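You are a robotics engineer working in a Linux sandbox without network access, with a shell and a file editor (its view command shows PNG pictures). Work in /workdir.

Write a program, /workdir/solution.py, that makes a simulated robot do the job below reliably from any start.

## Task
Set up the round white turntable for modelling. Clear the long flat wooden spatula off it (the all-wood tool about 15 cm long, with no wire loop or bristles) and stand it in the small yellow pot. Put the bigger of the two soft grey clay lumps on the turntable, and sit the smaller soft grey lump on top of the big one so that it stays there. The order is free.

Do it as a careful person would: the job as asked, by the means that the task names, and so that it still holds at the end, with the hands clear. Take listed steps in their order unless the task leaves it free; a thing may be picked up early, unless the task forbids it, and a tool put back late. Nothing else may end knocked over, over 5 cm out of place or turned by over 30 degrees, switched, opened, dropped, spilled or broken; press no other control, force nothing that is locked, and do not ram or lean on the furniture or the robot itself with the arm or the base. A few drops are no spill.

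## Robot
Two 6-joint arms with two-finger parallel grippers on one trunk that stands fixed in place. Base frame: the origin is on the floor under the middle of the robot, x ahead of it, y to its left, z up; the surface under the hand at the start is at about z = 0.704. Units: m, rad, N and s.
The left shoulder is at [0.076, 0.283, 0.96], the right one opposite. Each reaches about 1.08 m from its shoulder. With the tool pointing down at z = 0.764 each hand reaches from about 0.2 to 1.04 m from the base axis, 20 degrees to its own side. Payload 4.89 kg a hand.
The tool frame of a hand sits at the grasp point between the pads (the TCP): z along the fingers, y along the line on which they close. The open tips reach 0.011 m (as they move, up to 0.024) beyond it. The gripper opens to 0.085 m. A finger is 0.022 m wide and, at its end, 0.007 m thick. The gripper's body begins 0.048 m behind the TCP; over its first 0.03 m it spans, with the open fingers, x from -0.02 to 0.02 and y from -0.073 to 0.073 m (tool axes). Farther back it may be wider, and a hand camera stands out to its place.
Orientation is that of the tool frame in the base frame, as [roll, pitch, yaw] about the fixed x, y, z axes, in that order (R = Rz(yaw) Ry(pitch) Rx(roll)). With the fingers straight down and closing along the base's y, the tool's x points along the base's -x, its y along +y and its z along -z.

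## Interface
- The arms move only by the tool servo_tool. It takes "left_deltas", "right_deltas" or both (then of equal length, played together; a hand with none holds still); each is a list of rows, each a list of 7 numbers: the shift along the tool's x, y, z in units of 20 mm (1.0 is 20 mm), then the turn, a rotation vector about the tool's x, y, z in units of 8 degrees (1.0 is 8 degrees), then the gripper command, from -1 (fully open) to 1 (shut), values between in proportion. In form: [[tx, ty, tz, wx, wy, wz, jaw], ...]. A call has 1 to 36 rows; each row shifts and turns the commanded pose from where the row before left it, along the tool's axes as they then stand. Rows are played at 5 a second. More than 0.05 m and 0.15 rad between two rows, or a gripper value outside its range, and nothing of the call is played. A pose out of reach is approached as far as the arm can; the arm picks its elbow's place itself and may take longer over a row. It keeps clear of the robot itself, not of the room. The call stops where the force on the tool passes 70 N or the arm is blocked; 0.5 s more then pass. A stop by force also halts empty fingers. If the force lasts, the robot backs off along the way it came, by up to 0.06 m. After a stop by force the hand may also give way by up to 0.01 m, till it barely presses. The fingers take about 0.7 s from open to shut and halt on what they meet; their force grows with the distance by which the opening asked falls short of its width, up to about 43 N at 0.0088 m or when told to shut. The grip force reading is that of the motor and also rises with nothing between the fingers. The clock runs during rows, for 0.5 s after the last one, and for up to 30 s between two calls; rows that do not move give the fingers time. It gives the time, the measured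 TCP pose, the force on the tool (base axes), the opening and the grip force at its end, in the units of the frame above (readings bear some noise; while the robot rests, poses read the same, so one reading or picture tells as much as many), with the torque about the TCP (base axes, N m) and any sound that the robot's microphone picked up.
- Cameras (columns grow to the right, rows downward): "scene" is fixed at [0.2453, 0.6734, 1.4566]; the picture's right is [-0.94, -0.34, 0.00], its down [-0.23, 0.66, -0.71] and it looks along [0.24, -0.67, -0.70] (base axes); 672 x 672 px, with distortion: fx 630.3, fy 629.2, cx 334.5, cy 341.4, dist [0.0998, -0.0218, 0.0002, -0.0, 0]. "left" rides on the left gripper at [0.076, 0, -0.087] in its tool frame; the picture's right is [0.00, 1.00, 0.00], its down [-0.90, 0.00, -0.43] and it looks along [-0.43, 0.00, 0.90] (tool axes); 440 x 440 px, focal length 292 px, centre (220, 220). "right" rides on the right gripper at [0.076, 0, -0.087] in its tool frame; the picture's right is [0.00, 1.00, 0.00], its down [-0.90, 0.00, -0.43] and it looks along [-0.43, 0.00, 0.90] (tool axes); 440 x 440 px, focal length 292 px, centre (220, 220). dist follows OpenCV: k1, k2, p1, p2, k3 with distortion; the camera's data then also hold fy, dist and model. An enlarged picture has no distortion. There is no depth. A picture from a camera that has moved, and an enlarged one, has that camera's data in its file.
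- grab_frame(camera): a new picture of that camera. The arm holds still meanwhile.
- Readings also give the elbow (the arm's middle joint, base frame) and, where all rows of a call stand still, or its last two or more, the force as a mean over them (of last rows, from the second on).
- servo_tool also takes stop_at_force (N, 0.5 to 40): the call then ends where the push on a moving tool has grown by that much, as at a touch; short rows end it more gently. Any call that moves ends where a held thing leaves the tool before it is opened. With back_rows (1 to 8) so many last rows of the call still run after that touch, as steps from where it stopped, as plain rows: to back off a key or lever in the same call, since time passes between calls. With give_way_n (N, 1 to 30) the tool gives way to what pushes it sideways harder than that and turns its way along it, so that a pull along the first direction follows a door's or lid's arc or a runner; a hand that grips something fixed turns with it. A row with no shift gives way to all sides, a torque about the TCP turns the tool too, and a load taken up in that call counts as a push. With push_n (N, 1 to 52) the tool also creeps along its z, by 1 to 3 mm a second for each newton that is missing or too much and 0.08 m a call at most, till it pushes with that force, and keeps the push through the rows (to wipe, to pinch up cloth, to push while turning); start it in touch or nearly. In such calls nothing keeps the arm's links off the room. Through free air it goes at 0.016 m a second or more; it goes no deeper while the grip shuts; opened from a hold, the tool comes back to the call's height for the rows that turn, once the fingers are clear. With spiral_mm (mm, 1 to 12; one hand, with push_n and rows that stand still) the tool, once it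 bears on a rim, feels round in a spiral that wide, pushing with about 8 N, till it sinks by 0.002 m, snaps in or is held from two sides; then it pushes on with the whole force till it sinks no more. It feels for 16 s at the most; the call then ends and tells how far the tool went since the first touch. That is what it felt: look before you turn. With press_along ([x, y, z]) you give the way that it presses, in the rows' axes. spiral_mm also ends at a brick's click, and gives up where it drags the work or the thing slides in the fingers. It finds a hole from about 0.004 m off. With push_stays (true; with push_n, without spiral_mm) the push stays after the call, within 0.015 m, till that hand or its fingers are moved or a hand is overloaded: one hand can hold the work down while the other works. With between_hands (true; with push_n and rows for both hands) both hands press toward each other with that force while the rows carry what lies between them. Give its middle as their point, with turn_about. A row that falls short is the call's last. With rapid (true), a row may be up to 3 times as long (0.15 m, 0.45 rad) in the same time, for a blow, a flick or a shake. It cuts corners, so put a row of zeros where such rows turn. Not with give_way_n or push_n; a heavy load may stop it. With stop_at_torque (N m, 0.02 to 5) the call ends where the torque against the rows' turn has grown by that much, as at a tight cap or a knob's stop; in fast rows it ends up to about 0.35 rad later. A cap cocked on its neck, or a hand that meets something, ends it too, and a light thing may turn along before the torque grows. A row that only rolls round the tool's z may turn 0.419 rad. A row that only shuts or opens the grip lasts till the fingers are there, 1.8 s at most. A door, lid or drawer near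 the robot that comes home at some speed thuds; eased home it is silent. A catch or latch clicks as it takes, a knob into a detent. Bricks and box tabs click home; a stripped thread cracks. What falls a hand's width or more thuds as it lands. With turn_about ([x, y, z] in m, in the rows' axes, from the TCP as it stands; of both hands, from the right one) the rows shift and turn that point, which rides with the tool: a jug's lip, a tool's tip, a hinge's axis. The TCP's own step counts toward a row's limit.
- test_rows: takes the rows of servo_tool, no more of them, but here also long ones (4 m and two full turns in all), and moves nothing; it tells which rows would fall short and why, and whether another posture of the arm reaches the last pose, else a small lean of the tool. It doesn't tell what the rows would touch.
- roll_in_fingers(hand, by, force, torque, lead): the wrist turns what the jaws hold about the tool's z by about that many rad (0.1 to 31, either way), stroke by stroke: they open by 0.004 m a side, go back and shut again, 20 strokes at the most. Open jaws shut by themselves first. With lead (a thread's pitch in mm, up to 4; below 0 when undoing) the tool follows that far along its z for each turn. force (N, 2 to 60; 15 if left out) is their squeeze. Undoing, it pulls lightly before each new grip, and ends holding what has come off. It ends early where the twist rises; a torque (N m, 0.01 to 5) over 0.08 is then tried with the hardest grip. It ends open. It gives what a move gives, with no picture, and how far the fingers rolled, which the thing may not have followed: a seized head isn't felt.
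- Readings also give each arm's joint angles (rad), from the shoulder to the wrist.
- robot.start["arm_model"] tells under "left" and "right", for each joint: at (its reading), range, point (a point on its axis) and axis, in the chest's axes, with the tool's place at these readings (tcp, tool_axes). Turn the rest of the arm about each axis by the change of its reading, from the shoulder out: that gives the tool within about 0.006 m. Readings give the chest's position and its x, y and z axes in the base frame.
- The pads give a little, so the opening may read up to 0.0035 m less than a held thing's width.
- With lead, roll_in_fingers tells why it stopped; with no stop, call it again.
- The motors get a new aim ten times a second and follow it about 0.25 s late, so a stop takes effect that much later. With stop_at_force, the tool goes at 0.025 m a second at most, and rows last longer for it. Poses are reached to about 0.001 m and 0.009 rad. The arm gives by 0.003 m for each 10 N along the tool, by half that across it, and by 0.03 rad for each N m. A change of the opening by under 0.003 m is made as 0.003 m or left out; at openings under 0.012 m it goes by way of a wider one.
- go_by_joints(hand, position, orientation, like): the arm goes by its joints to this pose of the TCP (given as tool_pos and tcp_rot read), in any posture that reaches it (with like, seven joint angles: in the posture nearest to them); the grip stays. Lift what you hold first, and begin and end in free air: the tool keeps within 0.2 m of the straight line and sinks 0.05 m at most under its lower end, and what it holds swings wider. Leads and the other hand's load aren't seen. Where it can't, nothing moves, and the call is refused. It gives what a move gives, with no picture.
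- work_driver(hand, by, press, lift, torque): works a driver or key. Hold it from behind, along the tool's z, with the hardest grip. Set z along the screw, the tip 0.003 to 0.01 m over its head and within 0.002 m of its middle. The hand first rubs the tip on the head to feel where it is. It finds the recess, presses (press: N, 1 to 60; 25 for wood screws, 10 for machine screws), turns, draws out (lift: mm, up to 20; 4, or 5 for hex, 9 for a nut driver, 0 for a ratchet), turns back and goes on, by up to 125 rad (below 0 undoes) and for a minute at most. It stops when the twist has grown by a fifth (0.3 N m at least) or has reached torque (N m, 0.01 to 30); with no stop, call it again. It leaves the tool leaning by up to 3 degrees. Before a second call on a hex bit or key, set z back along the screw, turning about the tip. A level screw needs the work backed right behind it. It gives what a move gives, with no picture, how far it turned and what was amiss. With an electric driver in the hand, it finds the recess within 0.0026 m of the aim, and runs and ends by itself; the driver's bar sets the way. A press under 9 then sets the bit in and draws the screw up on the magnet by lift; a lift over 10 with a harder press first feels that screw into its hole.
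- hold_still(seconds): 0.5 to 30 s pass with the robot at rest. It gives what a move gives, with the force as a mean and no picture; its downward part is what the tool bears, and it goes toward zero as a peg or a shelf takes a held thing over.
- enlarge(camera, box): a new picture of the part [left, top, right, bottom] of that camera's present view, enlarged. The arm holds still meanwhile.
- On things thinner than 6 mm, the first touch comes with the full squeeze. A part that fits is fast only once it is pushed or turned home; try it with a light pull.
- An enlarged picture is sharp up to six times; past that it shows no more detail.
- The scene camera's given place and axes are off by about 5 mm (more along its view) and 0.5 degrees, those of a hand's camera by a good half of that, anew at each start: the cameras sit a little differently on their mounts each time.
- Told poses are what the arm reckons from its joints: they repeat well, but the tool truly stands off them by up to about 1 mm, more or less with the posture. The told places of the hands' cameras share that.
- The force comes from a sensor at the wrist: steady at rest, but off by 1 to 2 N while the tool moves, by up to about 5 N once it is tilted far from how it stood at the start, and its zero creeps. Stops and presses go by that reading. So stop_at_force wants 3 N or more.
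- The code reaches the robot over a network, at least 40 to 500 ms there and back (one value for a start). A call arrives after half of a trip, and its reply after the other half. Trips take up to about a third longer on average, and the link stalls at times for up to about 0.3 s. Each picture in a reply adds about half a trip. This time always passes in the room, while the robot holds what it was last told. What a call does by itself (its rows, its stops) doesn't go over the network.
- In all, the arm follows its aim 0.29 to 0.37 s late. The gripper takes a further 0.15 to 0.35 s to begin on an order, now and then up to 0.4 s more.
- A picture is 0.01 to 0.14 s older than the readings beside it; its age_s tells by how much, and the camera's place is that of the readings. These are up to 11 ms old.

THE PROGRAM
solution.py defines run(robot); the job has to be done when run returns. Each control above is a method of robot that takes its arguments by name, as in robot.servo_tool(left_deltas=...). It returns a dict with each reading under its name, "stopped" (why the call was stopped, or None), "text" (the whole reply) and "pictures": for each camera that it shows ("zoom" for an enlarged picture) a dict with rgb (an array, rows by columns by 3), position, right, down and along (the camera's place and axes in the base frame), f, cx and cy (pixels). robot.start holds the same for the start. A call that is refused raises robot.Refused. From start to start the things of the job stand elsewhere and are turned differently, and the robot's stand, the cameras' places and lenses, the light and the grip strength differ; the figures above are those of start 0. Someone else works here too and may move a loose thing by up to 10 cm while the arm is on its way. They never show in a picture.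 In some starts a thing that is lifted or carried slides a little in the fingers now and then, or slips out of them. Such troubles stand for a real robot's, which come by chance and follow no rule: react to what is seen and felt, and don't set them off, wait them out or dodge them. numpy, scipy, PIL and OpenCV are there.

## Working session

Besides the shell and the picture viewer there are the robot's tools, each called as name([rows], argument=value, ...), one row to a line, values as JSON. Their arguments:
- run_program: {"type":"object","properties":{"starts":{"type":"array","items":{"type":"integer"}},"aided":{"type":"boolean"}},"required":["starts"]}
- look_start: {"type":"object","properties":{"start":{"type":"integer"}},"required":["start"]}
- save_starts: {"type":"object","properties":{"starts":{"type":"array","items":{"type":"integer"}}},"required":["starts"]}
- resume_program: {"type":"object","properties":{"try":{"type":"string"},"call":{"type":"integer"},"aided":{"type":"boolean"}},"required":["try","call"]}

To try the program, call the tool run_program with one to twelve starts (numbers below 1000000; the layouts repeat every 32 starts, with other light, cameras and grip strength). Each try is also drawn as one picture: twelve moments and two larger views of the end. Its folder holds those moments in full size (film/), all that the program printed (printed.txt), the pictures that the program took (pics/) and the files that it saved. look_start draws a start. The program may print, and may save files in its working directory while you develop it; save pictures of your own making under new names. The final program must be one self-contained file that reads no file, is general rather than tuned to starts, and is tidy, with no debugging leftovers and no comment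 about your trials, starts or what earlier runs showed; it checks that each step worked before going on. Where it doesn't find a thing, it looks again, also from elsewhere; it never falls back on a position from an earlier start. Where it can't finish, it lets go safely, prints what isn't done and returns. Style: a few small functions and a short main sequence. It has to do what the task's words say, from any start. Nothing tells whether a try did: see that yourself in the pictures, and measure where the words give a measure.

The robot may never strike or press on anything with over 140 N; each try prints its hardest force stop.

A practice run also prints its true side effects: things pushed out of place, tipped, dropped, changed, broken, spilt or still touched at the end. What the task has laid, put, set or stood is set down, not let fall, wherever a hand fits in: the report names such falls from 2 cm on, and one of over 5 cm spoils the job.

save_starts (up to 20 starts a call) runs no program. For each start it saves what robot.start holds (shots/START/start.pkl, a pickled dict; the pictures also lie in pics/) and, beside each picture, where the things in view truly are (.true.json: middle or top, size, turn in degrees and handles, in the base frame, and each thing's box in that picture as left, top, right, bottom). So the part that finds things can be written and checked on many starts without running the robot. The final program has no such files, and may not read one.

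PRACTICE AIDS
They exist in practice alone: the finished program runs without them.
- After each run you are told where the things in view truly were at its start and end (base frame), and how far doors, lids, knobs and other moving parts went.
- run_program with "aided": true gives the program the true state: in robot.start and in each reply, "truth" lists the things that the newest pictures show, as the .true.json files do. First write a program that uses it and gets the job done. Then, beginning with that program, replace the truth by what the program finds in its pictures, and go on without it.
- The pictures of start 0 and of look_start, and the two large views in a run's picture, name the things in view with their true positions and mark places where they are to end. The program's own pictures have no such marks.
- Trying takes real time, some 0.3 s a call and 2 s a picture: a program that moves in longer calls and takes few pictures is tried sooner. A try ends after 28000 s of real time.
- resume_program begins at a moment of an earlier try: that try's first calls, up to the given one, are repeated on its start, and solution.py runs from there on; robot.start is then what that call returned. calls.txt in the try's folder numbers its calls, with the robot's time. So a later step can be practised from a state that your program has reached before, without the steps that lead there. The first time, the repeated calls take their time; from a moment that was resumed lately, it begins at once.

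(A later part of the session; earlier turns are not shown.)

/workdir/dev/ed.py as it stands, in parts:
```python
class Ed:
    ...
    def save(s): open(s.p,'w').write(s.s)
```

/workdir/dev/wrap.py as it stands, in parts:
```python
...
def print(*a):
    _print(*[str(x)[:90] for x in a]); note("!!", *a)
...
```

run_program(starts=[32,37], aided=false)

```text
start 32: the program ran to its end; ended at 263 s after 152 calls; force stops 0; side effects: none; picture: runs/023_start32/film.png
truly, at the start (base frame, m): wooden modelling spatula middle [0.673, 0.165, 0.783], turned 68.0 degrees; big clay lump middle [0.394, 0.047, 0.715]; middle of the turntable top [0.728, 0.147, 0.78], turned -90.0 degrees; small clay lump middle [0.425, -0.071, 0.714]; neon pink paint cap middle [0.741, -0.246, 0.858], turned -90.0 degrees; dark purple paint cap middle [0.685, -0.28, 0.845], turned -90.0 degrees; glue cap middle [0.698, -0.218, 0.825], turned -90.0 degrees; lime pencil middle [0.665, -0.16, 0.803], turned 0.0 degrees; frosted can cap middle [0.744, -0.346, 0.901], turned -90.0 degrees; varnish spray button middle [0.744, -0.346, 0.902], slid to -0.0 (shut 0.0, open 0.003); black pastel box middle [0.648, -0.213, 0.77], turned -78.0 degrees; small glue bottle middle [0.698, -0.218, 0.782], turned -90.0 degrees; dark purple paint bottle middle [0.685, -0.28, 0.794], turned -90.0 degrees; neon pink paint bottle middle [0.741, -0.246, 0.801], turned -90.0 degrees; neon yellow paint cap middle [0.622, -0.367, 0.854], turned -90.0 degrees; blue paint tube middle [0.59, -0.306, 0.813], turned -98.0 degrees
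truly, at the end (base frame, m): wooden modelling spatula middle [0.386, -0.219, 0.768], turned -111.0 degrees; big clay lump middle [0.729, 0.144, 0.792]; middle of the turntable top [0.728, 0.147, 0.78], turned -90.0 degrees; small clay lump middle [0.725, 0.14, 0.823]; turntable plate middle [0.728, 0.147, 0.772], turned to -0.1 degrees (shut 0.0, open 360.0); lime pencil middle [0.665, -0.16, 0.803], turned 0.0 degrees; wire loop tool middle [0.731, -0.028, 0.724], turned 173.0 degrees; crimson paint cap middle [0.59, -0.443, 0.894], turned -90.0 degrees; dry clay scrap middle [0.675, 0.355, 0.772], turned -115.0 degrees; dry clay scrap middle [0.66, 0.373, 0.773], turned -155.0 degrees; dry clay scrap middle [0.702, 0.353, 0.771], turned -58.0 degrees; dry clay scrap middle [0.688, 0.355, 0.762], turned -90.0 degrees; craft mat middle [0.802, 0.152, 0.721], turned -82.0 degrees; flat wooden stick middle [0.701, 0.379, 0.788], turned 22.0 degrees; brown jar lid middle [0.534, -0.643, 0.772], turned -90.0 degrees; pink modelling pick middle [0.754, -0.102, 0.724], turned -92.0 degrees
truly, parts that move: varnish spray button slides from 0 (shut) to 3 (open) mm: -0 at the start, -0 to -0 on the way, -0 at the end; turntable plate turns from 0 (shut) to 360 (open) degrees: -0 at the start, -0.1 to -0 on the way, -0.1 at the end; fixative spray button slides from 0 (shut) to 3 (open) mm: -0 at the start, -0 to -0 on the way, -0 at the end; palette lid turns from 0 (shut) to 178 (open) degrees: -0 at the start, -0 to -0 on the way, -0 at the end
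The spatula is in its place.
The big lump is in its place.
The small lump is in its place.

start 37: the program ran to its end; ended at 257 s after 191 calls; force stops 0; side effects: none; picture: runs/023_start37/film.png
truly, at the start (base frame, m): wooden modelling spatula middle [0.804, -0.015, 0.783], turned -162.0 degrees; pinch pot top [0.445, -0.29, 0.709], turned -90.0 degrees; big clay lump middle [0.444, -0.053, 0.715]; middle of the turntable top [0.778, 0.047, 0.78], turned -90.0 degrees; small clay lump middle [0.475, -0.171, 0.714]; flat wooden stick middle [0.751, 0.279, 0.788], turned 22.0 degrees; dry clay scrap middle [0.739, 0.252, 0.778], turned -14.0 degrees; dry clay scrap middle [0.725, 0.255, 0.772], turned -115.0 degrees; dry clay scrap middle [0.71, 0.274, 0.773], turned -155.0 degrees; dry clay scrap middle [0.71, 0.291, 0.777], turned 135.0 degrees; dry clay scrap middle [0.736, 0.283, 0.774], turned -61.0 degrees; dry clay scrap middle [0.752, 0.253, 0.771], turned -58.0 degrees; dry clay scrap middle [0.732, 0.302, 0.777], turned 108.0 degrees; dry clay scrap middle [0.766, 0.273, 0.773], turned 1.0 degrees; dry clay scrap middle [0.718, 0.265, 0.762], turned -148.0 degrees; dry clay scrap middle [0.738, 0.255, 0.762], turned -90.0 degrees
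truly, at the end (base frame, m): wooden modelling spatula middle [0.441, -0.321, 0.783], turned -104.0 degrees; pinch pot top [0.445, -0.292, 0.709], turned -90.0 degrees; big clay lump middle [0.78, 0.046, 0.795]; middle of the turntable top [0.778, 0.047, 0.78], turned -89.0 degrees; small clay lump middle [0.778, 0.041, 0.829]; dry clay scrap middle [0.725, 0.255, 0.772], turned -115.0 degrees; turntable plate middle [0.778, 0.047, 0.772], turned to 1.4 degrees (shut 0.0, open 360.0); dry clay scrap middle [0.71, 0.274, 0.773], turned -155.0 degrees; dry clay scrap middle [0.739, 0.252, 0.778], turned -14.0 degrees; dry clay scrap middle [0.718, 0.265, 0.762], turned -148.0 degrees; dry clay scrap middle [0.71, 0.291, 0.777], turned 135.0 degrees; dry clay scrap middle [0.738, 0.255, 0.762], turned -90.0 degrees; dry clay scrap middle [0.752, 0.253, 0.771], turned -58.0 degrees; flat wooden stick middle [0.751, 0.279, 0.788], turned 22.0 degrees; dry clay scrap middle [0.736, 0.283, 0.774], turned -61.0 degrees; dry clay scrap middle [0.716, 0.299, 0.769], turned 132.0 degrees
truly, parts that move: turntable plate turns from 0 (shut) to 360 (open) degrees: -0 at the start, -0 to 1.4 on the way, 1.4 at the end; mist bottle button slides from 0 (shut) to 6 (open) mm: -0 at the start, -0 to -0 on the way, -0 at the end; fixative spray button slides from 0 (shut) to 3 (open) mm: -0 at the start, -0 to -0 on the way, -0 at the end
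small lump: stopped in row 4 (left hand): the held thing left the tool; the commanded pose is now the measured one
The spatula is in its place.
The big lump is in its place.
The small lump is in its place.
```

View /workdir/runs/023_start32/film.png

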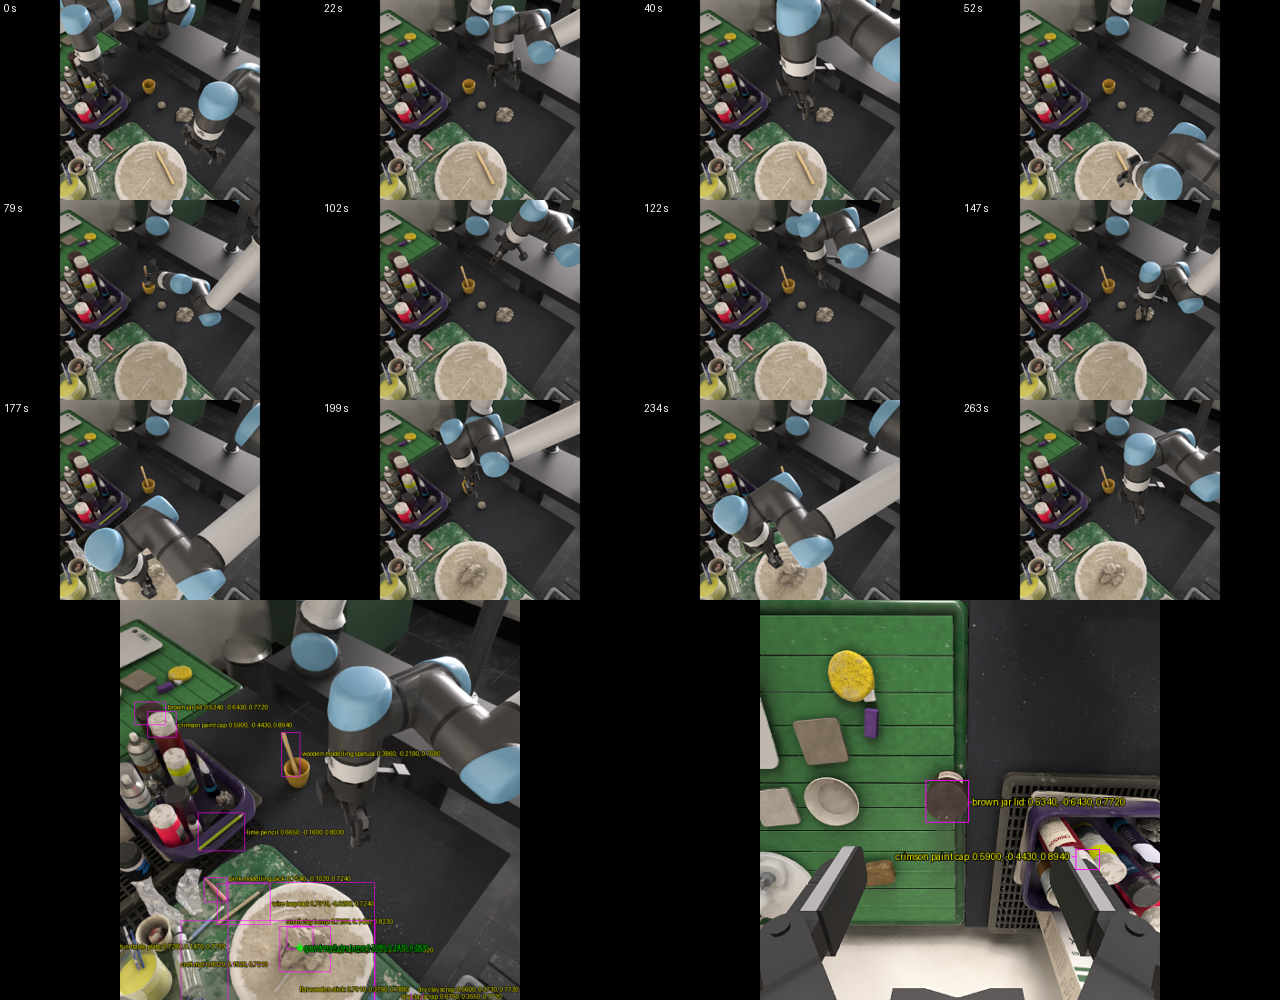

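View /workdir/runs/023_start37/film.png

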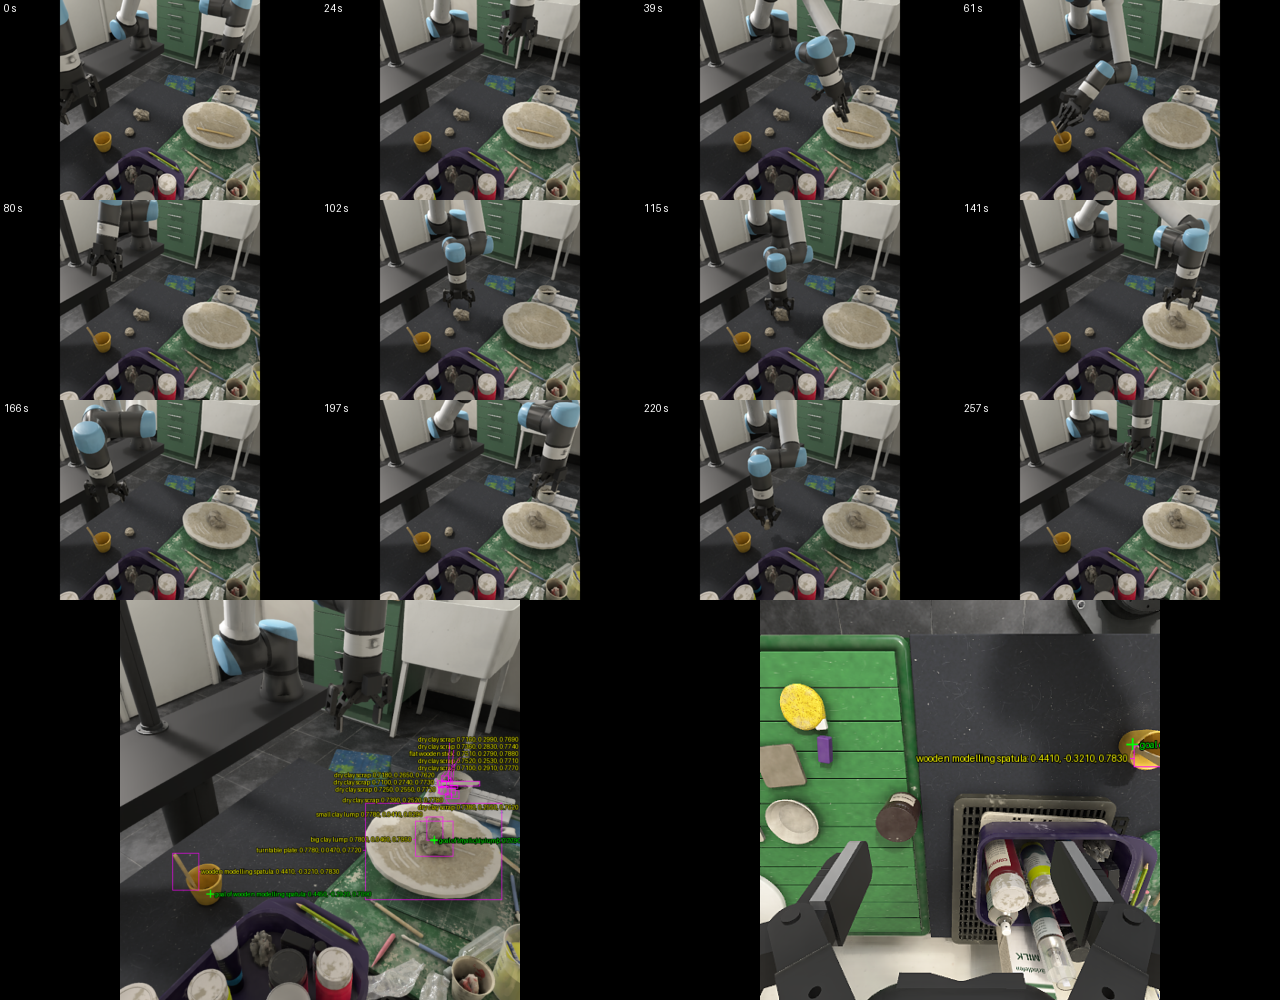

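run_program(starts=[22,23,24,25,26,27,28,29,30,31], aided=false)

```text
start 22: the program ran to its end; ended at 229 s after 170 calls; force stops 0; side effects: none; picture: runs/024_start22/film.png
truly, at the start (base frame, m): wooden modelling spatula middle [0.843, -0.003, 0.783], turned -63.0 degrees; pinch pot top [0.445, -0.29, 0.709], turned -90.0 degrees; big clay lump middle [0.444, -0.053, 0.715]; middle of the turntable top [0.778, 0.047, 0.78], turned -90.0 degrees; small clay lump middle [0.475, -0.171, 0.714]; neon yellow paint cap middle [0.672, -0.467, 0.854], turned -90.0 degrees; crimson paint cap middle [0.64, -0.543, 0.894], turned -90.0 degrees; dark purple paint cap middle [0.735, -0.38, 0.845], turned -90.0 degrees; frosted can cap middle [0.794, -0.446, 0.901], turned -90.0 degrees; varnish spray button middle [0.794, -0.446, 0.902], slid to -0.0 (shut 0.0, open 0.003); blue paint tube middle [0.64, -0.406, 0.813], turned -98.0 degrees; neon yellow paint bottle middle [0.672, -0.467, 0.8], turned -90.0 degrees; crimson paint bottle middle [0.64, -0.543, 0.821], turned -90.0 degrees; fixative spray middle [0.712, -0.544, 0.814], turned -98.0 degrees; neon pink paint cap middle [0.791, -0.346, 0.858], turned -90.0 degrees; dark purple paint bottle middle [0.735, -0.38, 0.794], turned -90.0 degrees
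truly, at the end (base frame, m): wooden modelling spatula middle [0.439, -0.321, 0.783], turned 69.0 degrees; pinch pot top [0.445, -0.293, 0.709], turned -91.0 degrees; big clay lump middle [0.779, 0.046, 0.792]; small clay lump middle [0.775, 0.042, 0.822]; turntable plate middle [0.778, 0.047, 0.772], turned to -2.8 degrees (shut 0.0, open 360.0); dry clay scrap middle [0.725, 0.255, 0.772], turned -115.0 degrees; dry clay scrap middle [0.71, 0.274, 0.773], turned -155.0 degrees; dry clay scrap middle [0.739, 0.252, 0.778], turned -14.0 degrees; dry clay scrap middle [0.718, 0.265, 0.762], turned -148.0 degrees; dry clay scrap middle [0.71, 0.291, 0.777], turned 135.0 degrees; dry clay scrap middle [0.738, 0.255, 0.762], turned -90.0 degrees; dry clay scrap middle [0.752, 0.253, 0.771], turned -58.0 degrees; flat wooden stick middle [0.751, 0.279, 0.788], turned 22.0 degrees; dry clay scrap middle [0.736, 0.283, 0.774], turned -61.0 degrees; turntable middle [0.778, 0.047, 0.743], turned -90.0 degrees; dry clay scrap middle [0.732, 0.302, 0.777], turned 108.0 degrees
truly, parts that move: varnish spray button slides from 0 (shut) to 3 (open) mm: -0 at the start, -0 to -0 on the way, -0 at the end; turntable plate turns from 0 (shut) to 360 (open) degrees: -0 at the start, -3.3 to 0.1 on the way, -2.8 at the end; fixative spray button slides from 0 (shut) to 3 (open) mm: -0 at the start, -0 to -0 on the way, -0 at the end
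The spatula is in its place.
The big lump is in its place.
The small lump is in its place.

start 23: the program ran to its end; ended at 239 s after 152 calls; force stops 0; side effects: none; picture: runs/024_start23/film.png
truly, at the start (base frame, m): wooden modelling spatula middle [0.77, 0.08, 0.783], turned 112.0 degrees; pinch pot top [0.395, -0.24, 0.709], turned -90.0 degrees; big clay lump middle [0.394, -0.003, 0.715]; middle of the turntable top [0.728, 0.097, 0.78], turned -90.0 degrees; small clay lump middle [0.425, -0.121, 0.714]; neon yellow paint cap middle [0.622, -0.417, 0.854], turned -90.0 degrees; dark purple paint cap middle [0.685, -0.33, 0.845], turned -90.0 degrees; blue paint tube middle [0.59, -0.356, 0.813], turned -98.0 degrees; glue cap middle [0.698, -0.268, 0.825], turned -90.0 degrees; neon pink paint cap middle [0.741, -0.296, 0.858], turned -90.0 degrees; white tissue ball middle [0.595, -0.292, 0.77], turned -90.0 degrees; crimson paint cap middle [0.59, -0.493, 0.894], turned -90.0 degrees; frosted can cap middle [0.744, -0.396, 0.901], turned -90.0 degrees; varnish spray button middle [0.744, -0.396, 0.902], slid to -0.0 (shut 0.0, open 0.003); neon yellow paint bottle middle [0.622, -0.417, 0.8], turned -90.0 degrees; dark purple paint bottle middle [0.685, -0.33, 0.794], turned -90.0 degrees
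truly, at the end (base frame, m): wooden modelling spatula middle [0.389, -0.268, 0.783], turned -103.0 degrees; pinch pot top [0.394, -0.24, 0.709], turned -89.0 degrees; big clay lump middle [0.73, 0.097, 0.792]; middle of the turntable top [0.728, 0.097, 0.78], turned -90.0 degrees; small clay lump middle [0.726, 0.094, 0.823]; turntable plate middle [0.728, 0.097, 0.772], turned to 0.2 degrees (shut 0.0, open 360.0); dry clay scrap middle [0.675, 0.305, 0.772], turned -115.0 degrees; dry clay scrap middle [0.689, 0.302, 0.778], turned -14.0 degrees; crimson paint cap middle [0.59, -0.493, 0.894], turned -90.0 degrees; dry clay scrap middle [0.66, 0.323, 0.773], turned -155.0 degrees; dry clay scrap middle [0.702, 0.303, 0.771], turned -58.0 degrees; dry clay scrap middle [0.688, 0.305, 0.762], turned -90.0 degrees; flat wooden stick middle [0.701, 0.329, 0.788], turned 22.0 degrees; clay scrap tub middle [0.688, 0.33, 0.766], turned -90.0 degrees; craft mat middle [0.802, 0.102, 0.721], turned -82.0 degrees; wire loop tool middle [0.731, -0.078, 0.724], turned 173.0 degrees
truly, parts that move: varnish spray button slides from 0 (shut) to 3 (open) mm: -0 at the start, -0 to -0 on the way, -0 at the end; fixative spray button slides from 0 (shut) to 3 (open) mm: -0 at the start, -0 to -0 on the way, -0 at the end; turntable plate turns from 0 (shut) to 360 (open) degrees: -0 at the start, -0.1 to 0.3 on the way, 0.2 at the end; mist bottle button slides from 0 (shut) to 6 (open) mm: -0 at the start, -0 to -0 on the way, -0 at the end
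The spatula is in its place.
The big lump is in its place.
The small lump is in its place.

start 24: the program ran to its end; ended at 222 s after 156 calls; force stops 0; side effects: none; picture: runs/024_start24/film.png
truly, at the start (base frame, m): wooden modelling spatula middle [0.879, 0.094, 0.783], turned 138.0 degrees; big clay lump middle [0.494, -0.003, 0.715]; middle of the turntable top [0.828, 0.097, 0.78], turned -90.0 degrees; small clay lump middle [0.525, -0.121, 0.714]; dark purple paint cap middle [0.785, -0.33, 0.845], turned -90.0 degrees; blue paint tube middle [0.69, -0.356, 0.813], turned -98.0 degrees; neon yellow paint cap middle [0.722, -0.417, 0.854], turned -90.0 degrees; glue cap middle [0.798, -0.268, 0.825], turned -90.0 degrees; neon pink paint cap middle [0.841, -0.296, 0.858], turned -90.0 degrees; lime pencil middle [0.765, -0.21, 0.803], turned 0.0 degrees; white tissue ball middle [0.695, -0.292, 0.77], turned -90.0 degrees; frosted can cap middle [0.844, -0.396, 0.901], turned -90.0 degrees; black pastel box middle [0.748, -0.263, 0.77], turned -78.0 degrees; dry clay scrap middle [0.76, 0.341, 0.777], turned 135.0 degrees; varnish spray button middle [0.844, -0.396, 0.902], slid to -0.0 (shut 0.0, open 0.003); flat wooden stick middle [0.801, 0.329, 0.788], turned 22.0 degrees
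truly, at the end (base frame, m): wooden modelling spatula middle [0.487, -0.267, 0.768], turned -98.0 degrees; pinch pot top [0.494, -0.24, 0.709], turned -88.0 degrees; big clay lump middle [0.833, 0.098, 0.793]; middle of the turntable top [0.828, 0.097, 0.78], turned -90.0 degrees; small clay lump middle [0.834, 0.094, 0.824]; turntable plate middle [0.828, 0.097, 0.772], turned to -0.2 degrees (shut 0.0, open 360.0); dry clay scrap middle [0.775, 0.305, 0.772], turned -115.0 degrees; dry clay scrap middle [0.76, 0.323, 0.773], turned -155.0 degrees; dry clay scrap middle [0.789, 0.302, 0.778], turned -14.0 degrees; dry clay scrap middle [0.768, 0.315, 0.762], turned -148.0 degrees; dry clay scrap middle [0.788, 0.305, 0.762], turned -90.0 degrees; dry clay scrap middle [0.802, 0.303, 0.771], turned -58.0 degrees; crimson paint cap middle [0.69, -0.493, 0.894], turned -90.0 degrees; clay scrap tub middle [0.788, 0.33, 0.766], turned -90.0 degrees; lime pencil middle [0.765, -0.21, 0.803], turned 0.0 degrees; wire loop tool middle [0.831, -0.078, 0.724], turned 173.0 degrees
truly, parts that move: varnish spray button slides from 0 (shut) to 3 (open) mm: -0 at the start, -0 to -0 on the way, -0 at the end; turntable plate turns from 0 (shut) to 360 (open) degrees: -0 at the start, -0.3 to -0 on the way, -0.2 at the end
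The spatula is in its place.
The big lump is in its place.
The small lump is in its place.

start 25: the program ran to its end; ended at 211 s after 148 calls; force stops 0; side effects: none; picture: runs/024_start25/film.png
truly, at the start (base frame, m): wooden modelling spatula middle [0.758, 0.139, 0.783], turned 160.0 degrees; pinch pot top [0.445, -0.19, 0.709], turned -90.0 degrees; big clay lump middle [0.444, 0.047, 0.715]; middle of the turntable top [0.778, 0.147, 0.78], turned -90.0 degrees; small clay lump middle [0.475, -0.071, 0.714]; neon yellow paint cap middle [0.672, -0.367, 0.854], turned -90.0 degrees; dark purple paint cap middle [0.735, -0.28, 0.845], turned -90.0 degrees; crimson paint cap middle [0.64, -0.443, 0.894], turned -90.0 degrees; blue paint tube middle [0.64, -0.306, 0.813], turned -98.0 degrees; fixative spray button middle [0.712, -0.444, 0.902], slid to -0.0 (shut 0.0, open 0.003); frosted can cap middle [0.794, -0.346, 0.901], turned -90.0 degrees; varnish spray button middle [0.794, -0.346, 0.902], slid to -0.0 (shut 0.0, open 0.003); neon yellow paint bottle middle [0.672, -0.367, 0.8], turned -90.0 degrees; neon pink paint cap middle [0.791, -0.246, 0.858], turned -90.0 degrees; glue cap middle [0.748, -0.218, 0.825], turned -90.0 degrees; dark purple paint bottle middle [0.735, -0.28, 0.794], turned -90.0 degrees
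truly, at the end (base frame, m): wooden modelling spatula middle [0.439, -0.22, 0.783], turned -104.0 degrees; pinch pot top [0.444, -0.191, 0.709], turned -87.0 degrees; big clay lump middle [0.78, 0.147, 0.791]; middle of the turntable top [0.778, 0.147, 0.78], turned -90.0 degrees; small clay lump middle [0.776, 0.143, 0.821]; turntable plate middle [0.778, 0.147, 0.772], turned to -0.0 degrees (shut 0.0, open 360.0); lime pencil middle [0.715, -0.16, 0.803], turned 0.0 degrees; wire loop tool middle [0.781, -0.028, 0.724], turned 173.0 degrees; dry clay scrap middle [0.725, 0.355, 0.772], turned -115.0 degrees; crimson paint cap middle [0.64, -0.443, 0.894], turned -90.0 degrees; dry clay scrap middle [0.739, 0.352, 0.778], turned -14.0 degrees; dry clay scrap middle [0.738, 0.355, 0.762], turned -90.0 degrees; dry clay scrap middle [0.752, 0.353, 0.771], turned -58.0 degrees; yellow pinch pot middle [0.444, -0.191, 0.734], turned -87.0 degrees; brown jar lid middle [0.584, -0.643, 0.772], turned -90.0 degrees; craft mat middle [0.852, 0.152, 0.721], turned -82.0 degrees
truly, parts that move: fixative spray button slides from 0 (shut) to 3 (open) mm: -0 at the start, -0 to -0 on the way, -0 at the end; varnish spray button slides from 0 (shut) to 3 (open) mm: -0 at the start, -0 to -0 on the way, -0 at the end; turntable plate turns from 0 (shut) to 360 (open) degrees: -0 at the start, -0.1 to 0.1 on the way, -0 at the end; palette lid turns from 0 (shut) to 178 (open) degrees: -0 at the start, -0 to -0 on the way, -0 at the end
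The spatula is in its place.
The big lump is in its place.
The small lump is in its place.

start 26: the program ran to its end; ended at 209 s after 166 calls; force stops 0; side effects: none; picture: runs/024_start26/film.png
truly, at the start (base frame, m): wooden modelling spatula middle [0.74, -0.029, 0.783], turned -116.0 degrees; big clay lump middle [0.394, -0.053, 0.715]; middle of the turntable top [0.728, 0.047, 0.78], turned -90.0 degrees; small clay lump middle [0.425, -0.171, 0.714]; neon yellow paint cap middle [0.622, -0.467, 0.854], turned -90.0 degrees; frosted can cap middle [0.744, -0.446, 0.901], turned -90.0 degrees; varnish spray button middle [0.744, -0.446, 0.902], slid to -0.0 (shut 0.0, open 0.003); fixative spray button middle [0.662, -0.544, 0.902], slid to -0.0 (shut 0.0, open 0.003); crimson paint cap middle [0.59, -0.543, 0.894], turned -90.0 degrees; dark purple paint cap middle [0.685, -0.38, 0.845], turned -90.0 degrees; neon pink paint cap middle [0.741, -0.346, 0.858], turned -90.0 degrees; blue paint tube middle [0.59, -0.406, 0.813], turned -98.0 degrees; neon yellow paint bottle middle [0.622, -0.467, 0.8], turned -90.0 degrees; glue cap middle [0.698, -0.318, 0.825], turned -90.0 degrees; gloss varnish spray middle [0.744, -0.446, 0.814], turned -90.0 degrees; crimson paint bottle middle [0.59, -0.543, 0.821], turned -90.0 degrees
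truly, at the end (base frame, m): wooden modelling spatula middle [0.389, -0.323, 0.783], turned 78.0 degrees; pinch pot top [0.393, -0.295, 0.709], turned -87.0 degrees; big clay lump middle [0.73, 0.046, 0.792]; middle of the turntable top [0.728, 0.047, 0.78], turned -88.0 degrees; small clay lump middle [0.726, 0.042, 0.822]; turntable plate middle [0.728, 0.047, 0.772], turned to 2.5 degrees (shut 0.0, open 360.0); dry clay scrap middle [0.675, 0.255, 0.772], turned -115.0 degrees; dry clay scrap middle [0.689, 0.252, 0.778], turned -14.0 degrees; dry clay scrap middle [0.66, 0.274, 0.773], turned -155.0 degrees; dry clay scrap middle [0.668, 0.265, 0.762], turned -148.0 degrees; dry clay scrap middle [0.66, 0.291, 0.777], turned 135.0 degrees; dry clay scrap middle [0.702, 0.253, 0.771], turned -58.0 degrees; dry clay scrap middle [0.688, 0.255, 0.762], turned -90.0 degrees; flat wooden stick middle [0.701, 0.279, 0.788], turned 22.0 degrees; crimson paint cap middle [0.59, -0.543, 0.894], turned -90.0 degrees; dry clay scrap middle [0.686, 0.283, 0.774], turned -61.0 degrees
truly, parts that move: varnish spray button slides from 0 (shut) to 3 (open) mm: -0 at the start, -0 to -0 on the way, -0 at the end; fixative spray button slides from 0 (shut) to 3 (open) mm: -0 at the start, -0 to -0 on the way, -0 at the end; turntable plate turns from 0 (shut) to 360 (open) degrees: -0 at the start, -0 to 2.8 on the way, 2.5 at the end
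The spatula is in its place.
The big lump is in its place.
The small lump is in its place.

start 27: the program ran to its end; ended at 239 s after 175 calls; force stops 0; side effects: none; picture: runs/024_start27/film.png
truly, at the start (base frame, m): wooden modelling spatula middle [0.674, 0.108, 0.783], turned 121.0 degrees; pinch pot top [0.395, -0.24, 0.709], turned -90.0 degrees; big clay lump middle [0.394, -0.003, 0.715]; middle of the turntable top [0.728, 0.097, 0.78], turned -90.0 degrees; small clay lump middle [0.425, -0.121, 0.714]; dark purple paint cap middle [0.685, -0.33, 0.845], turned -90.0 degrees; glue cap middle [0.698, -0.268, 0.825], turned -90.0 degrees; blue paint tube middle [0.59, -0.356, 0.813], turned -98.0 degrees; neon yellow paint cap middle [0.622, -0.417, 0.854], turned -90.0 degrees; lime pencil middle [0.665, -0.21, 0.803], turned 0.0 degrees; neon pink paint cap middle [0.741, -0.296, 0.858], turned -90.0 degrees; white tissue ball middle [0.595, -0.292, 0.77], turned -90.0 degrees; black pastel box middle [0.648, -0.263, 0.77], turned -78.0 degrees; frosted can cap middle [0.744, -0.396, 0.901], turned -90.0 degrees; dry clay scrap middle [0.675, 0.305, 0.772], turned -115.0 degrees; dry clay scrap middle [0.66, 0.323, 0.773], turned -155.0 degrees
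truly, at the end (base frame, m): wooden modelling spatula middle [0.389, -0.267, 0.769], turned -104.0 degrees; pinch pot top [0.395, -0.24, 0.709], turned -90.0 degrees; big clay lump middle [0.728, 0.095, 0.791]; middle of the turntable top [0.728, 0.097, 0.78], turned -90.0 degrees; small clay lump middle [0.722, 0.093, 0.823]; turntable plate middle [0.728, 0.097, 0.772], turned to -0.3 degrees (shut 0.0, open 360.0); turntable middle [0.728, 0.097, 0.743], turned -90.0 degrees; dry clay scrap middle [0.675, 0.305, 0.772], turned -115.0 degrees; dry clay scrap middle [0.689, 0.302, 0.778], turned -14.0 degrees; crimson paint cap middle [0.59, -0.493, 0.894], turned -90.0 degrees; dry clay scrap middle [0.66, 0.323, 0.773], turned -155.0 degrees; dry clay scrap middle [0.668, 0.315, 0.762], turned -148.0 degrees; dry clay scrap middle [0.702, 0.303, 0.771], turned -58.0 degrees; dry clay scrap middle [0.688, 0.305, 0.762], turned -90.0 degrees; dry clay scrap middle [0.66, 0.341, 0.777], turned 135.0 degrees; flat wooden stick middle [0.701, 0.329, 0.788], turned 22.0 degrees
truly, parts that move: turntable plate turns from 0 (shut) to 360 (open) degrees: -0 at the start, -0.6 to -0 on the way, -0.3 at the end; fixative spray button slides from 0 (shut) to 3 (open) mm: -0 at the start, -0 to -0 on the way, -0 at the end
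small lump: stopped in row 1 (left hand): the held thing left the tool; the commanded pose is now the measured one
The spatula is in its place.
The big lump is in its place.
The small lump is in its place.

start 28: the program ran to its end; ended at 268 s after 180 calls; force stops 0; side effects: none; picture: runs/024_start28/film.png
truly, at the start (base frame, m): wooden modelling spatula middle [0.88, 0.04, 0.783], turned -85.0 degrees; pinch pot top [0.495, -0.24, 0.709], turned -90.0 degrees; big clay lump middle [0.494, -0.003, 0.715]; middle of the turntable top [0.828, 0.097, 0.78], turned -90.0 degrees; small clay lump middle [0.525, -0.121, 0.714]; blue paint tube middle [0.69, -0.356, 0.813], turned -98.0 degrees; dark purple paint cap middle [0.785, -0.33, 0.845], turned -90.0 degrees; neon yellow paint cap middle [0.722, -0.417, 0.854], turned -90.0 degrees; glue cap middle [0.798, -0.268, 0.825], turned -90.0 degrees; lime pencil middle [0.765, -0.21, 0.803], turned 0.0 degrees; white tissue ball middle [0.695, -0.292, 0.77], turned -90.0 degrees; neon pink paint cap middle [0.841, -0.296, 0.858], turned -90.0 degrees; crimson paint cap middle [0.69, -0.493, 0.894], turned -90.0 degrees; black pastel box middle [0.748, -0.263, 0.77], turned -78.0 degrees; frosted can cap middle [0.844, -0.396, 0.901], turned -90.0 degrees; varnish spray button middle [0.844, -0.396, 0.902], slid to -0.0 (shut 0.0, open 0.003)
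truly, at the end (base frame, m): wooden modelling spatula middle [0.489, -0.271, 0.783], turned 74.0 degrees; pinch pot top [0.494, -0.242, 0.709], turned -87.0 degrees; big clay lump middle [0.831, 0.096, 0.793]; middle of the turntable top [0.828, 0.097, 0.78], turned -88.0 degrees; small clay lump middle [0.828, 0.093, 0.825]; turntable plate middle [0.828, 0.097, 0.772], turned to 2.2 degrees (shut 0.0, open 360.0); crimson paint cap middle [0.69, -0.493, 0.894], turned -90.0 degrees; clay scrap tub middle [0.788, 0.33, 0.766], turned -90.0 degrees; lime pencil middle [0.765, -0.21, 0.803], turned 0.0 degrees; wire loop tool middle [0.831, -0.078, 0.724], turned 173.0 degrees; yellow pinch pot middle [0.494, -0.242, 0.734], turned -87.0 degrees; brown jar lid middle [0.634, -0.693, 0.772], turned -90.0 degrees; craft mat middle [0.902, 0.102, 0.721], turned -82.0 degrees; fixative spray button middle [0.762, -0.494, 0.902], slid to -0.0 (shut 0.0, open 0.003); palette lid middle [0.828, 0.349, 0.735], turned to -0.0 degrees (shut 0.0, open 178.0); crimson paint bottle middle [0.69, -0.493, 0.821], turned -90.0 degrees
truly, parts that move: varnish spray button slides from 0 (shut) to 3 (open) mm: -0 at the start, -0 to -0 on the way, -0 at the end; turntable plate turns from 0 (shut) to 360 (open) degrees: -0 at the start, -0 to 2.4 on the way, 2.2 at the end; fixative spray button slides from 0 (shut) to 3 (open) mm: -0 at the start, -0 to -0 on the way, -0 at the end; palette lid turns from 0 (shut) to 178 (open) degrees: -0 at the start, -0 to -0 on the way, -0 at the end
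spatula: stopped in row 6 (left hand): the held thing left the tool; the commanded pose is now the measured one
The spatula is in its place.
The big lump is in its place.
The small lump is in its place.

start 29: the program ran to its end; ended at 288 s after 192 calls; force stops 0; side effects: none; picture: runs/024_start29/film.png
truly, at the start (base frame, m): wooden modelling spatula middle [0.742, 0.042, 0.783], turned -155.0 degrees; pinch pot top [0.445, -0.24, 0.709], turned -90.0 degrees; big clay lump middle [0.444, -0.003, 0.715]; middle of the turntable top [0.778, 0.097, 0.78], turned -90.0 degrees; small clay lump middle [0.475, -0.121, 0.714]; dark purple paint cap middle [0.735, -0.33, 0.845], turned -90.0 degrees; neon yellow paint cap middle [0.672, -0.417, 0.854], turned -90.0 degrees; neon pink paint cap middle [0.791, -0.296, 0.858], turned -90.0 degrees; frosted can cap middle [0.794, -0.396, 0.901], turned -90.0 degrees; varnish spray button middle [0.794, -0.396, 0.902], slid to -0.0 (shut 0.0, open 0.003); glue cap middle [0.748, -0.268, 0.825], turned -90.0 degrees; blue paint tube middle [0.64, -0.356, 0.813], turned -98.0 degrees; dark purple paint bottle middle [0.735, -0.33, 0.794], turned -90.0 degrees; lime pencil middle [0.715, -0.21, 0.803], turned 0.0 degrees; neon yellow paint bottle middle [0.672, -0.417, 0.8], turned -90.0 degrees; crimson paint cap middle [0.64, -0.493, 0.894], turned -90.0 degrees
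truly, at the end (base frame, m): wooden modelling spatula middle [0.437, -0.27, 0.783], turned -104.0 degrees; pinch pot top [0.443, -0.242, 0.709], turned -87.0 degrees; big clay lump middle [0.781, 0.093, 0.795]; middle of the turntable top [0.778, 0.097, 0.78], turned -84.0 degrees; small clay lump middle [0.775, 0.092, 0.828]; turntable plate middle [0.778, 0.097, 0.772], turned to 6.0 degrees (shut 0.0, open 360.0); turntable middle [0.778, 0.097, 0.743], turned -90.0 degrees; dry clay scrap middle [0.725, 0.305, 0.772], turned -115.0 degrees; dry clay scrap middle [0.739, 0.302, 0.778], turned -14.0 degrees; dry clay scrap middle [0.71, 0.323, 0.773], turned -155.0 degrees; dry clay scrap middle [0.718, 0.315, 0.762], turned -148.0 degrees; dry clay scrap middle [0.738, 0.305, 0.762], turned -90.0 degrees; crimson paint cap middle [0.64, -0.493, 0.894], turned -90.0 degrees; dry clay scrap middle [0.71, 0.341, 0.777], turned 135.0 degrees; dry clay scrap middle [0.752, 0.303, 0.771], turned -58.0 degrees; flat wooden stick middle [0.751, 0.329, 0.788], turned 22.0 degrees
truly, parts that move: varnish spray button slides from 0 (shut) to 3 (open) mm: -0 at the start, -0 to -0 on the way, -0 at the end; turntable plate turns from 0 (shut) to 360 (open) degrees: -0 at the start, -0 to 6 on the way, 6 at the end; mist bottle button slides from 0 (shut) to 6 (open) mm: -0 at the start, -0 to -0 on the way, -0 at the end
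big lump: stopped in row 4 (left hand): the held thing left the tool; the commanded pose is now the measured one
The spatula is in its place.
The big lump is in its place.
The small lump is in its place.

start 30: the program ran to its end; ended at 226 s after 170 calls; force stops 0; side effects: none; picture: runs/024_start30/film.png
truly, at the start (base frame, m): wooden modelling spatula middle [0.755, 0.204, 0.783], turned -93.0 degrees; pinch pot top [0.445, -0.19, 0.709], turned -90.0 degrees; big clay lump middle [0.444, 0.047, 0.715]; middle of the turntable top [0.778, 0.147, 0.78], turned -90.0 degrees; small clay lump middle [0.475, -0.071, 0.714]; dark purple paint cap middle [0.735, -0.28, 0.845], turned -90.0 degrees; frosted can cap middle [0.794, -0.346, 0.901], turned -90.0 degrees; varnish spray button middle [0.794, -0.346, 0.902], slid to -0.0 (shut 0.0, open 0.003); neon yellow paint cap middle [0.672, -0.367, 0.854], turned -90.0 degrees; neon pink paint cap middle [0.791, -0.246, 0.858], turned -90.0 degrees; glue cap middle [0.748, -0.218, 0.825], turned -90.0 degrees; blue paint tube middle [0.64, -0.306, 0.813], turned -98.0 degrees; crimson paint cap middle [0.64, -0.443, 0.894], turned -90.0 degrees; dark purple paint bottle middle [0.735, -0.28, 0.794], turned -90.0 degrees; neon yellow paint bottle middle [0.672, -0.367, 0.8], turned -90.0 degrees; gloss varnish spray middle [0.794, -0.346, 0.814], turned -90.0 degrees
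truly, at the end (base frame, m): wooden modelling spatula middle [0.439, -0.221, 0.783], turned 72.0 degrees; pinch pot top [0.444, -0.192, 0.709], turned -89.0 degrees; big clay lump middle [0.779, 0.146, 0.792]; middle of the turntable top [0.778, 0.147, 0.78], turned -90.0 degrees; small clay lump middle [0.773, 0.142, 0.823]; turntable plate middle [0.778, 0.147, 0.772], turned to -0.1 degrees (shut 0.0, open 360.0); turntable middle [0.778, 0.147, 0.743], turned -90.0 degrees; lime pencil middle [0.715, -0.16, 0.803], turned 0.0 degrees; wire loop tool middle [0.781, -0.028, 0.724], turned 173.0 degrees; dry clay scrap middle [0.725, 0.355, 0.772], turned -115.0 degrees; dry clay scrap middle [0.739, 0.352, 0.778], turned -14.0 degrees; crimson paint cap middle [0.64, -0.443, 0.894], turned -90.0 degrees; dry clay scrap middle [0.71, 0.373, 0.773], turned -155.0 degrees; dry clay scrap middle [0.718, 0.365, 0.762], turned -148.0 degrees; dry clay scrap middle [0.738, 0.355, 0.762], turned -90.0 degrees; dry clay scrap middle [0.752, 0.353, 0.771], turned -58.0 degrees
truly, parts that move: varnish spray button slides from 0 (shut) to 3 (open) mm: -0 at the start, -0 to -0 on the way, -0 at the end; turntable plate turns from 0 (shut) to 360 (open) degrees: -0 at the start, -0.1 to 0.1 on the way, -0.1 at the end
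spatula: the fingers missed the spatula
The spatula is in its place.
The big lump is in its place.
The small lump is in its place.

start 31: the program ran to its end; ended at 203 s after 162 calls; force stops 0; side effects: none; picture: runs/024_start31/film.png
truly, at the start (base frame, m): wooden modelling spatula middle [0.807, 0.182, 0.783], turned 145.0 degrees; pinch pot top [0.495, -0.24, 0.709], turned -90.0 degrees; big clay lump middle [0.494, -0.003, 0.715]; middle of the turntable top [0.828, 0.097, 0.78], turned -90.0 degrees; small clay lump middle [0.525, -0.121, 0.714]; dark purple paint cap middle [0.785, -0.33, 0.845], turned -90.0 degrees; neon yellow paint cap middle [0.722, -0.417, 0.854], turned -90.0 degrees; blue paint tube middle [0.69, -0.356, 0.813], turned -98.0 degrees; glue cap middle [0.798, -0.268, 0.825], turned -90.0 degrees; neon pink paint cap middle [0.841, -0.296, 0.858], turned -90.0 degrees; white tissue ball middle [0.695, -0.292, 0.77], turned -90.0 degrees; lime pencil middle [0.765, -0.21, 0.803], turned 0.0 degrees; frosted can cap middle [0.844, -0.396, 0.901], turned -90.0 degrees; varnish spray button middle [0.844, -0.396, 0.902], slid to -0.0 (shut 0.0, open 0.003); black pastel box middle [0.748, -0.263, 0.77], turned -78.0 degrees; crimson paint cap middle [0.69, -0.493, 0.894], turned -90.0 degrees
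truly, at the end (base frame, m): wooden modelling spatula middle [0.488, -0.273, 0.782], turned -112.0 degrees; pinch pot top [0.495, -0.244, 0.709], turned -89.0 degrees; big clay lump middle [0.827, 0.095, 0.793]; middle of the turntable top [0.828, 0.097, 0.78], turned -94.0 degrees; small clay lump middle [0.814, 0.096, 0.823]; turntable plate middle [0.828, 0.097, 0.772], turned to -4.1 degrees (shut 0.0, open 360.0); dry clay scrap middle [0.775, 0.305, 0.772], turned -115.0 degrees; dry clay scrap middle [0.76, 0.323, 0.773], turned -155.0 degrees; dry clay scrap middle [0.789, 0.302, 0.778], turned -14.0 degrees; dry clay scrap middle [0.768, 0.315, 0.762], turned -148.0 degrees; dry clay scrap middle [0.76, 0.341, 0.777], turned 135.0 degrees; dry clay scrap middle [0.802, 0.303, 0.771], turned -58.0 degrees; dry clay scrap middle [0.763, 0.336, 0.762], turned 163.0 degrees; flat wooden stick middle [0.801, 0.329, 0.788], turned 22.0 degrees; dry clay scrap middle [0.786, 0.333, 0.774], turned -61.0 degrees; crimson paint cap middle [0.69, -0.493, 0.894], turned -90.0 degrees
truly, parts that move: varnish spray button slides from 0 (shut) to 3 (open) mm: -0 at the start, -0 to -0 on the way, -0 at the end; turntable plate turns from 0 (shut) to 360 (open) degrees: -0 at the start, -4.2 to -0 on the way, -4.1 at the end; fixative spray button slides from 0 (shut) to 3 (open) mm: -0 at the start, -0 to -0 on the way, -0 at the end
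The spatula is in its place.
The big lump is in its place.
The small lump is in its place.
```

```bash
cd /workdir && ls runs/024_start31 runs/024_start31/film && for s in 27 28 29 30; do echo == $s; cat runs/024_start$s/printed.txt; done; head -5 runs/024_start30/calls.txt
```

```text
runs/024_start31:
calls.txt
film
film.png
pics
printed.txt
solution.py

runs/024_start31/film:
00_0s.png
01_17s.png
02_36s.png
03_52s.png
04_70s.png
05_83s.png
06_102s.png
07_113s.png
08_137s.png
09_155s.png
10_186s.png
11_203s.png
== 27
small lump: stopped in row 1 (left hand): the held thing left the tool; the commanded pose is now the measured one
The spatula is in its place.
The big lump is in its place.
The small lump is in its place.
== 28
spatula: stopped in row 6 (left hand): the held thing left the tool; the commanded pose is now the measured one
The spatula is in its place.
The big lump is in its place.
The small lump is in its place.
== 29
big lump: stopped in row 4 (left hand): the held thing left the tool; the commanded pose is now the measured one
The spatula is in its place.
The big lump is in its place.
The small lump is in its place.
== 30
spatula: the fingers missed the spatula
The spatula is in its place.
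The big lump is in its place.
The small lump is in its place.
1 3.7 s servo_tool
2 3.8 s test_rows
3 7.6 s servo_tool
4 7.7 s grab_frame
5 7.9 s test_rows
```

```bash
cd /workdir && python3 - <<'E'
from PIL import Image, ImageDraw
import glob
ims=[]
for s in range(22,32):
    f=sorted(glob.glob(f'runs/024_start{s}/film/11_*.png'))[0]
    im=Image.open(f).convert('RGB'); print(s, im.size)
    im=im.resize((500,500)); ImageDraw.Draw(im).text((5,5),str(s),fill=(255,255,0))
    ims.append(im)
for k,part in enumerate((ims[:6],ims[6:])):
    M=Image.new('RGB',(1500,1000))
    for i,im in enumerate(part): M.paste(im,((i%3)*500,(i//3)*500))
    M.save(f'/tmp/ends{k}.png')
E
ls runs/024_start31/pics | tail -12
```

```text
22 (640, 400)
23 (640, 400)
24 (640, 400)
25 (640, 400)
26 (640, 400)
27 (640, 400)
28 (640, 400)
29 (640, 400)
30 (640, 400)
31 (640, 400)
174_left.json
174_left.png
176_left.json
176_left.png
178_left.json
178_left.png
183_left.json
183_left.png
185_left.json
185_left.png
187_left.json
187_left.png
```

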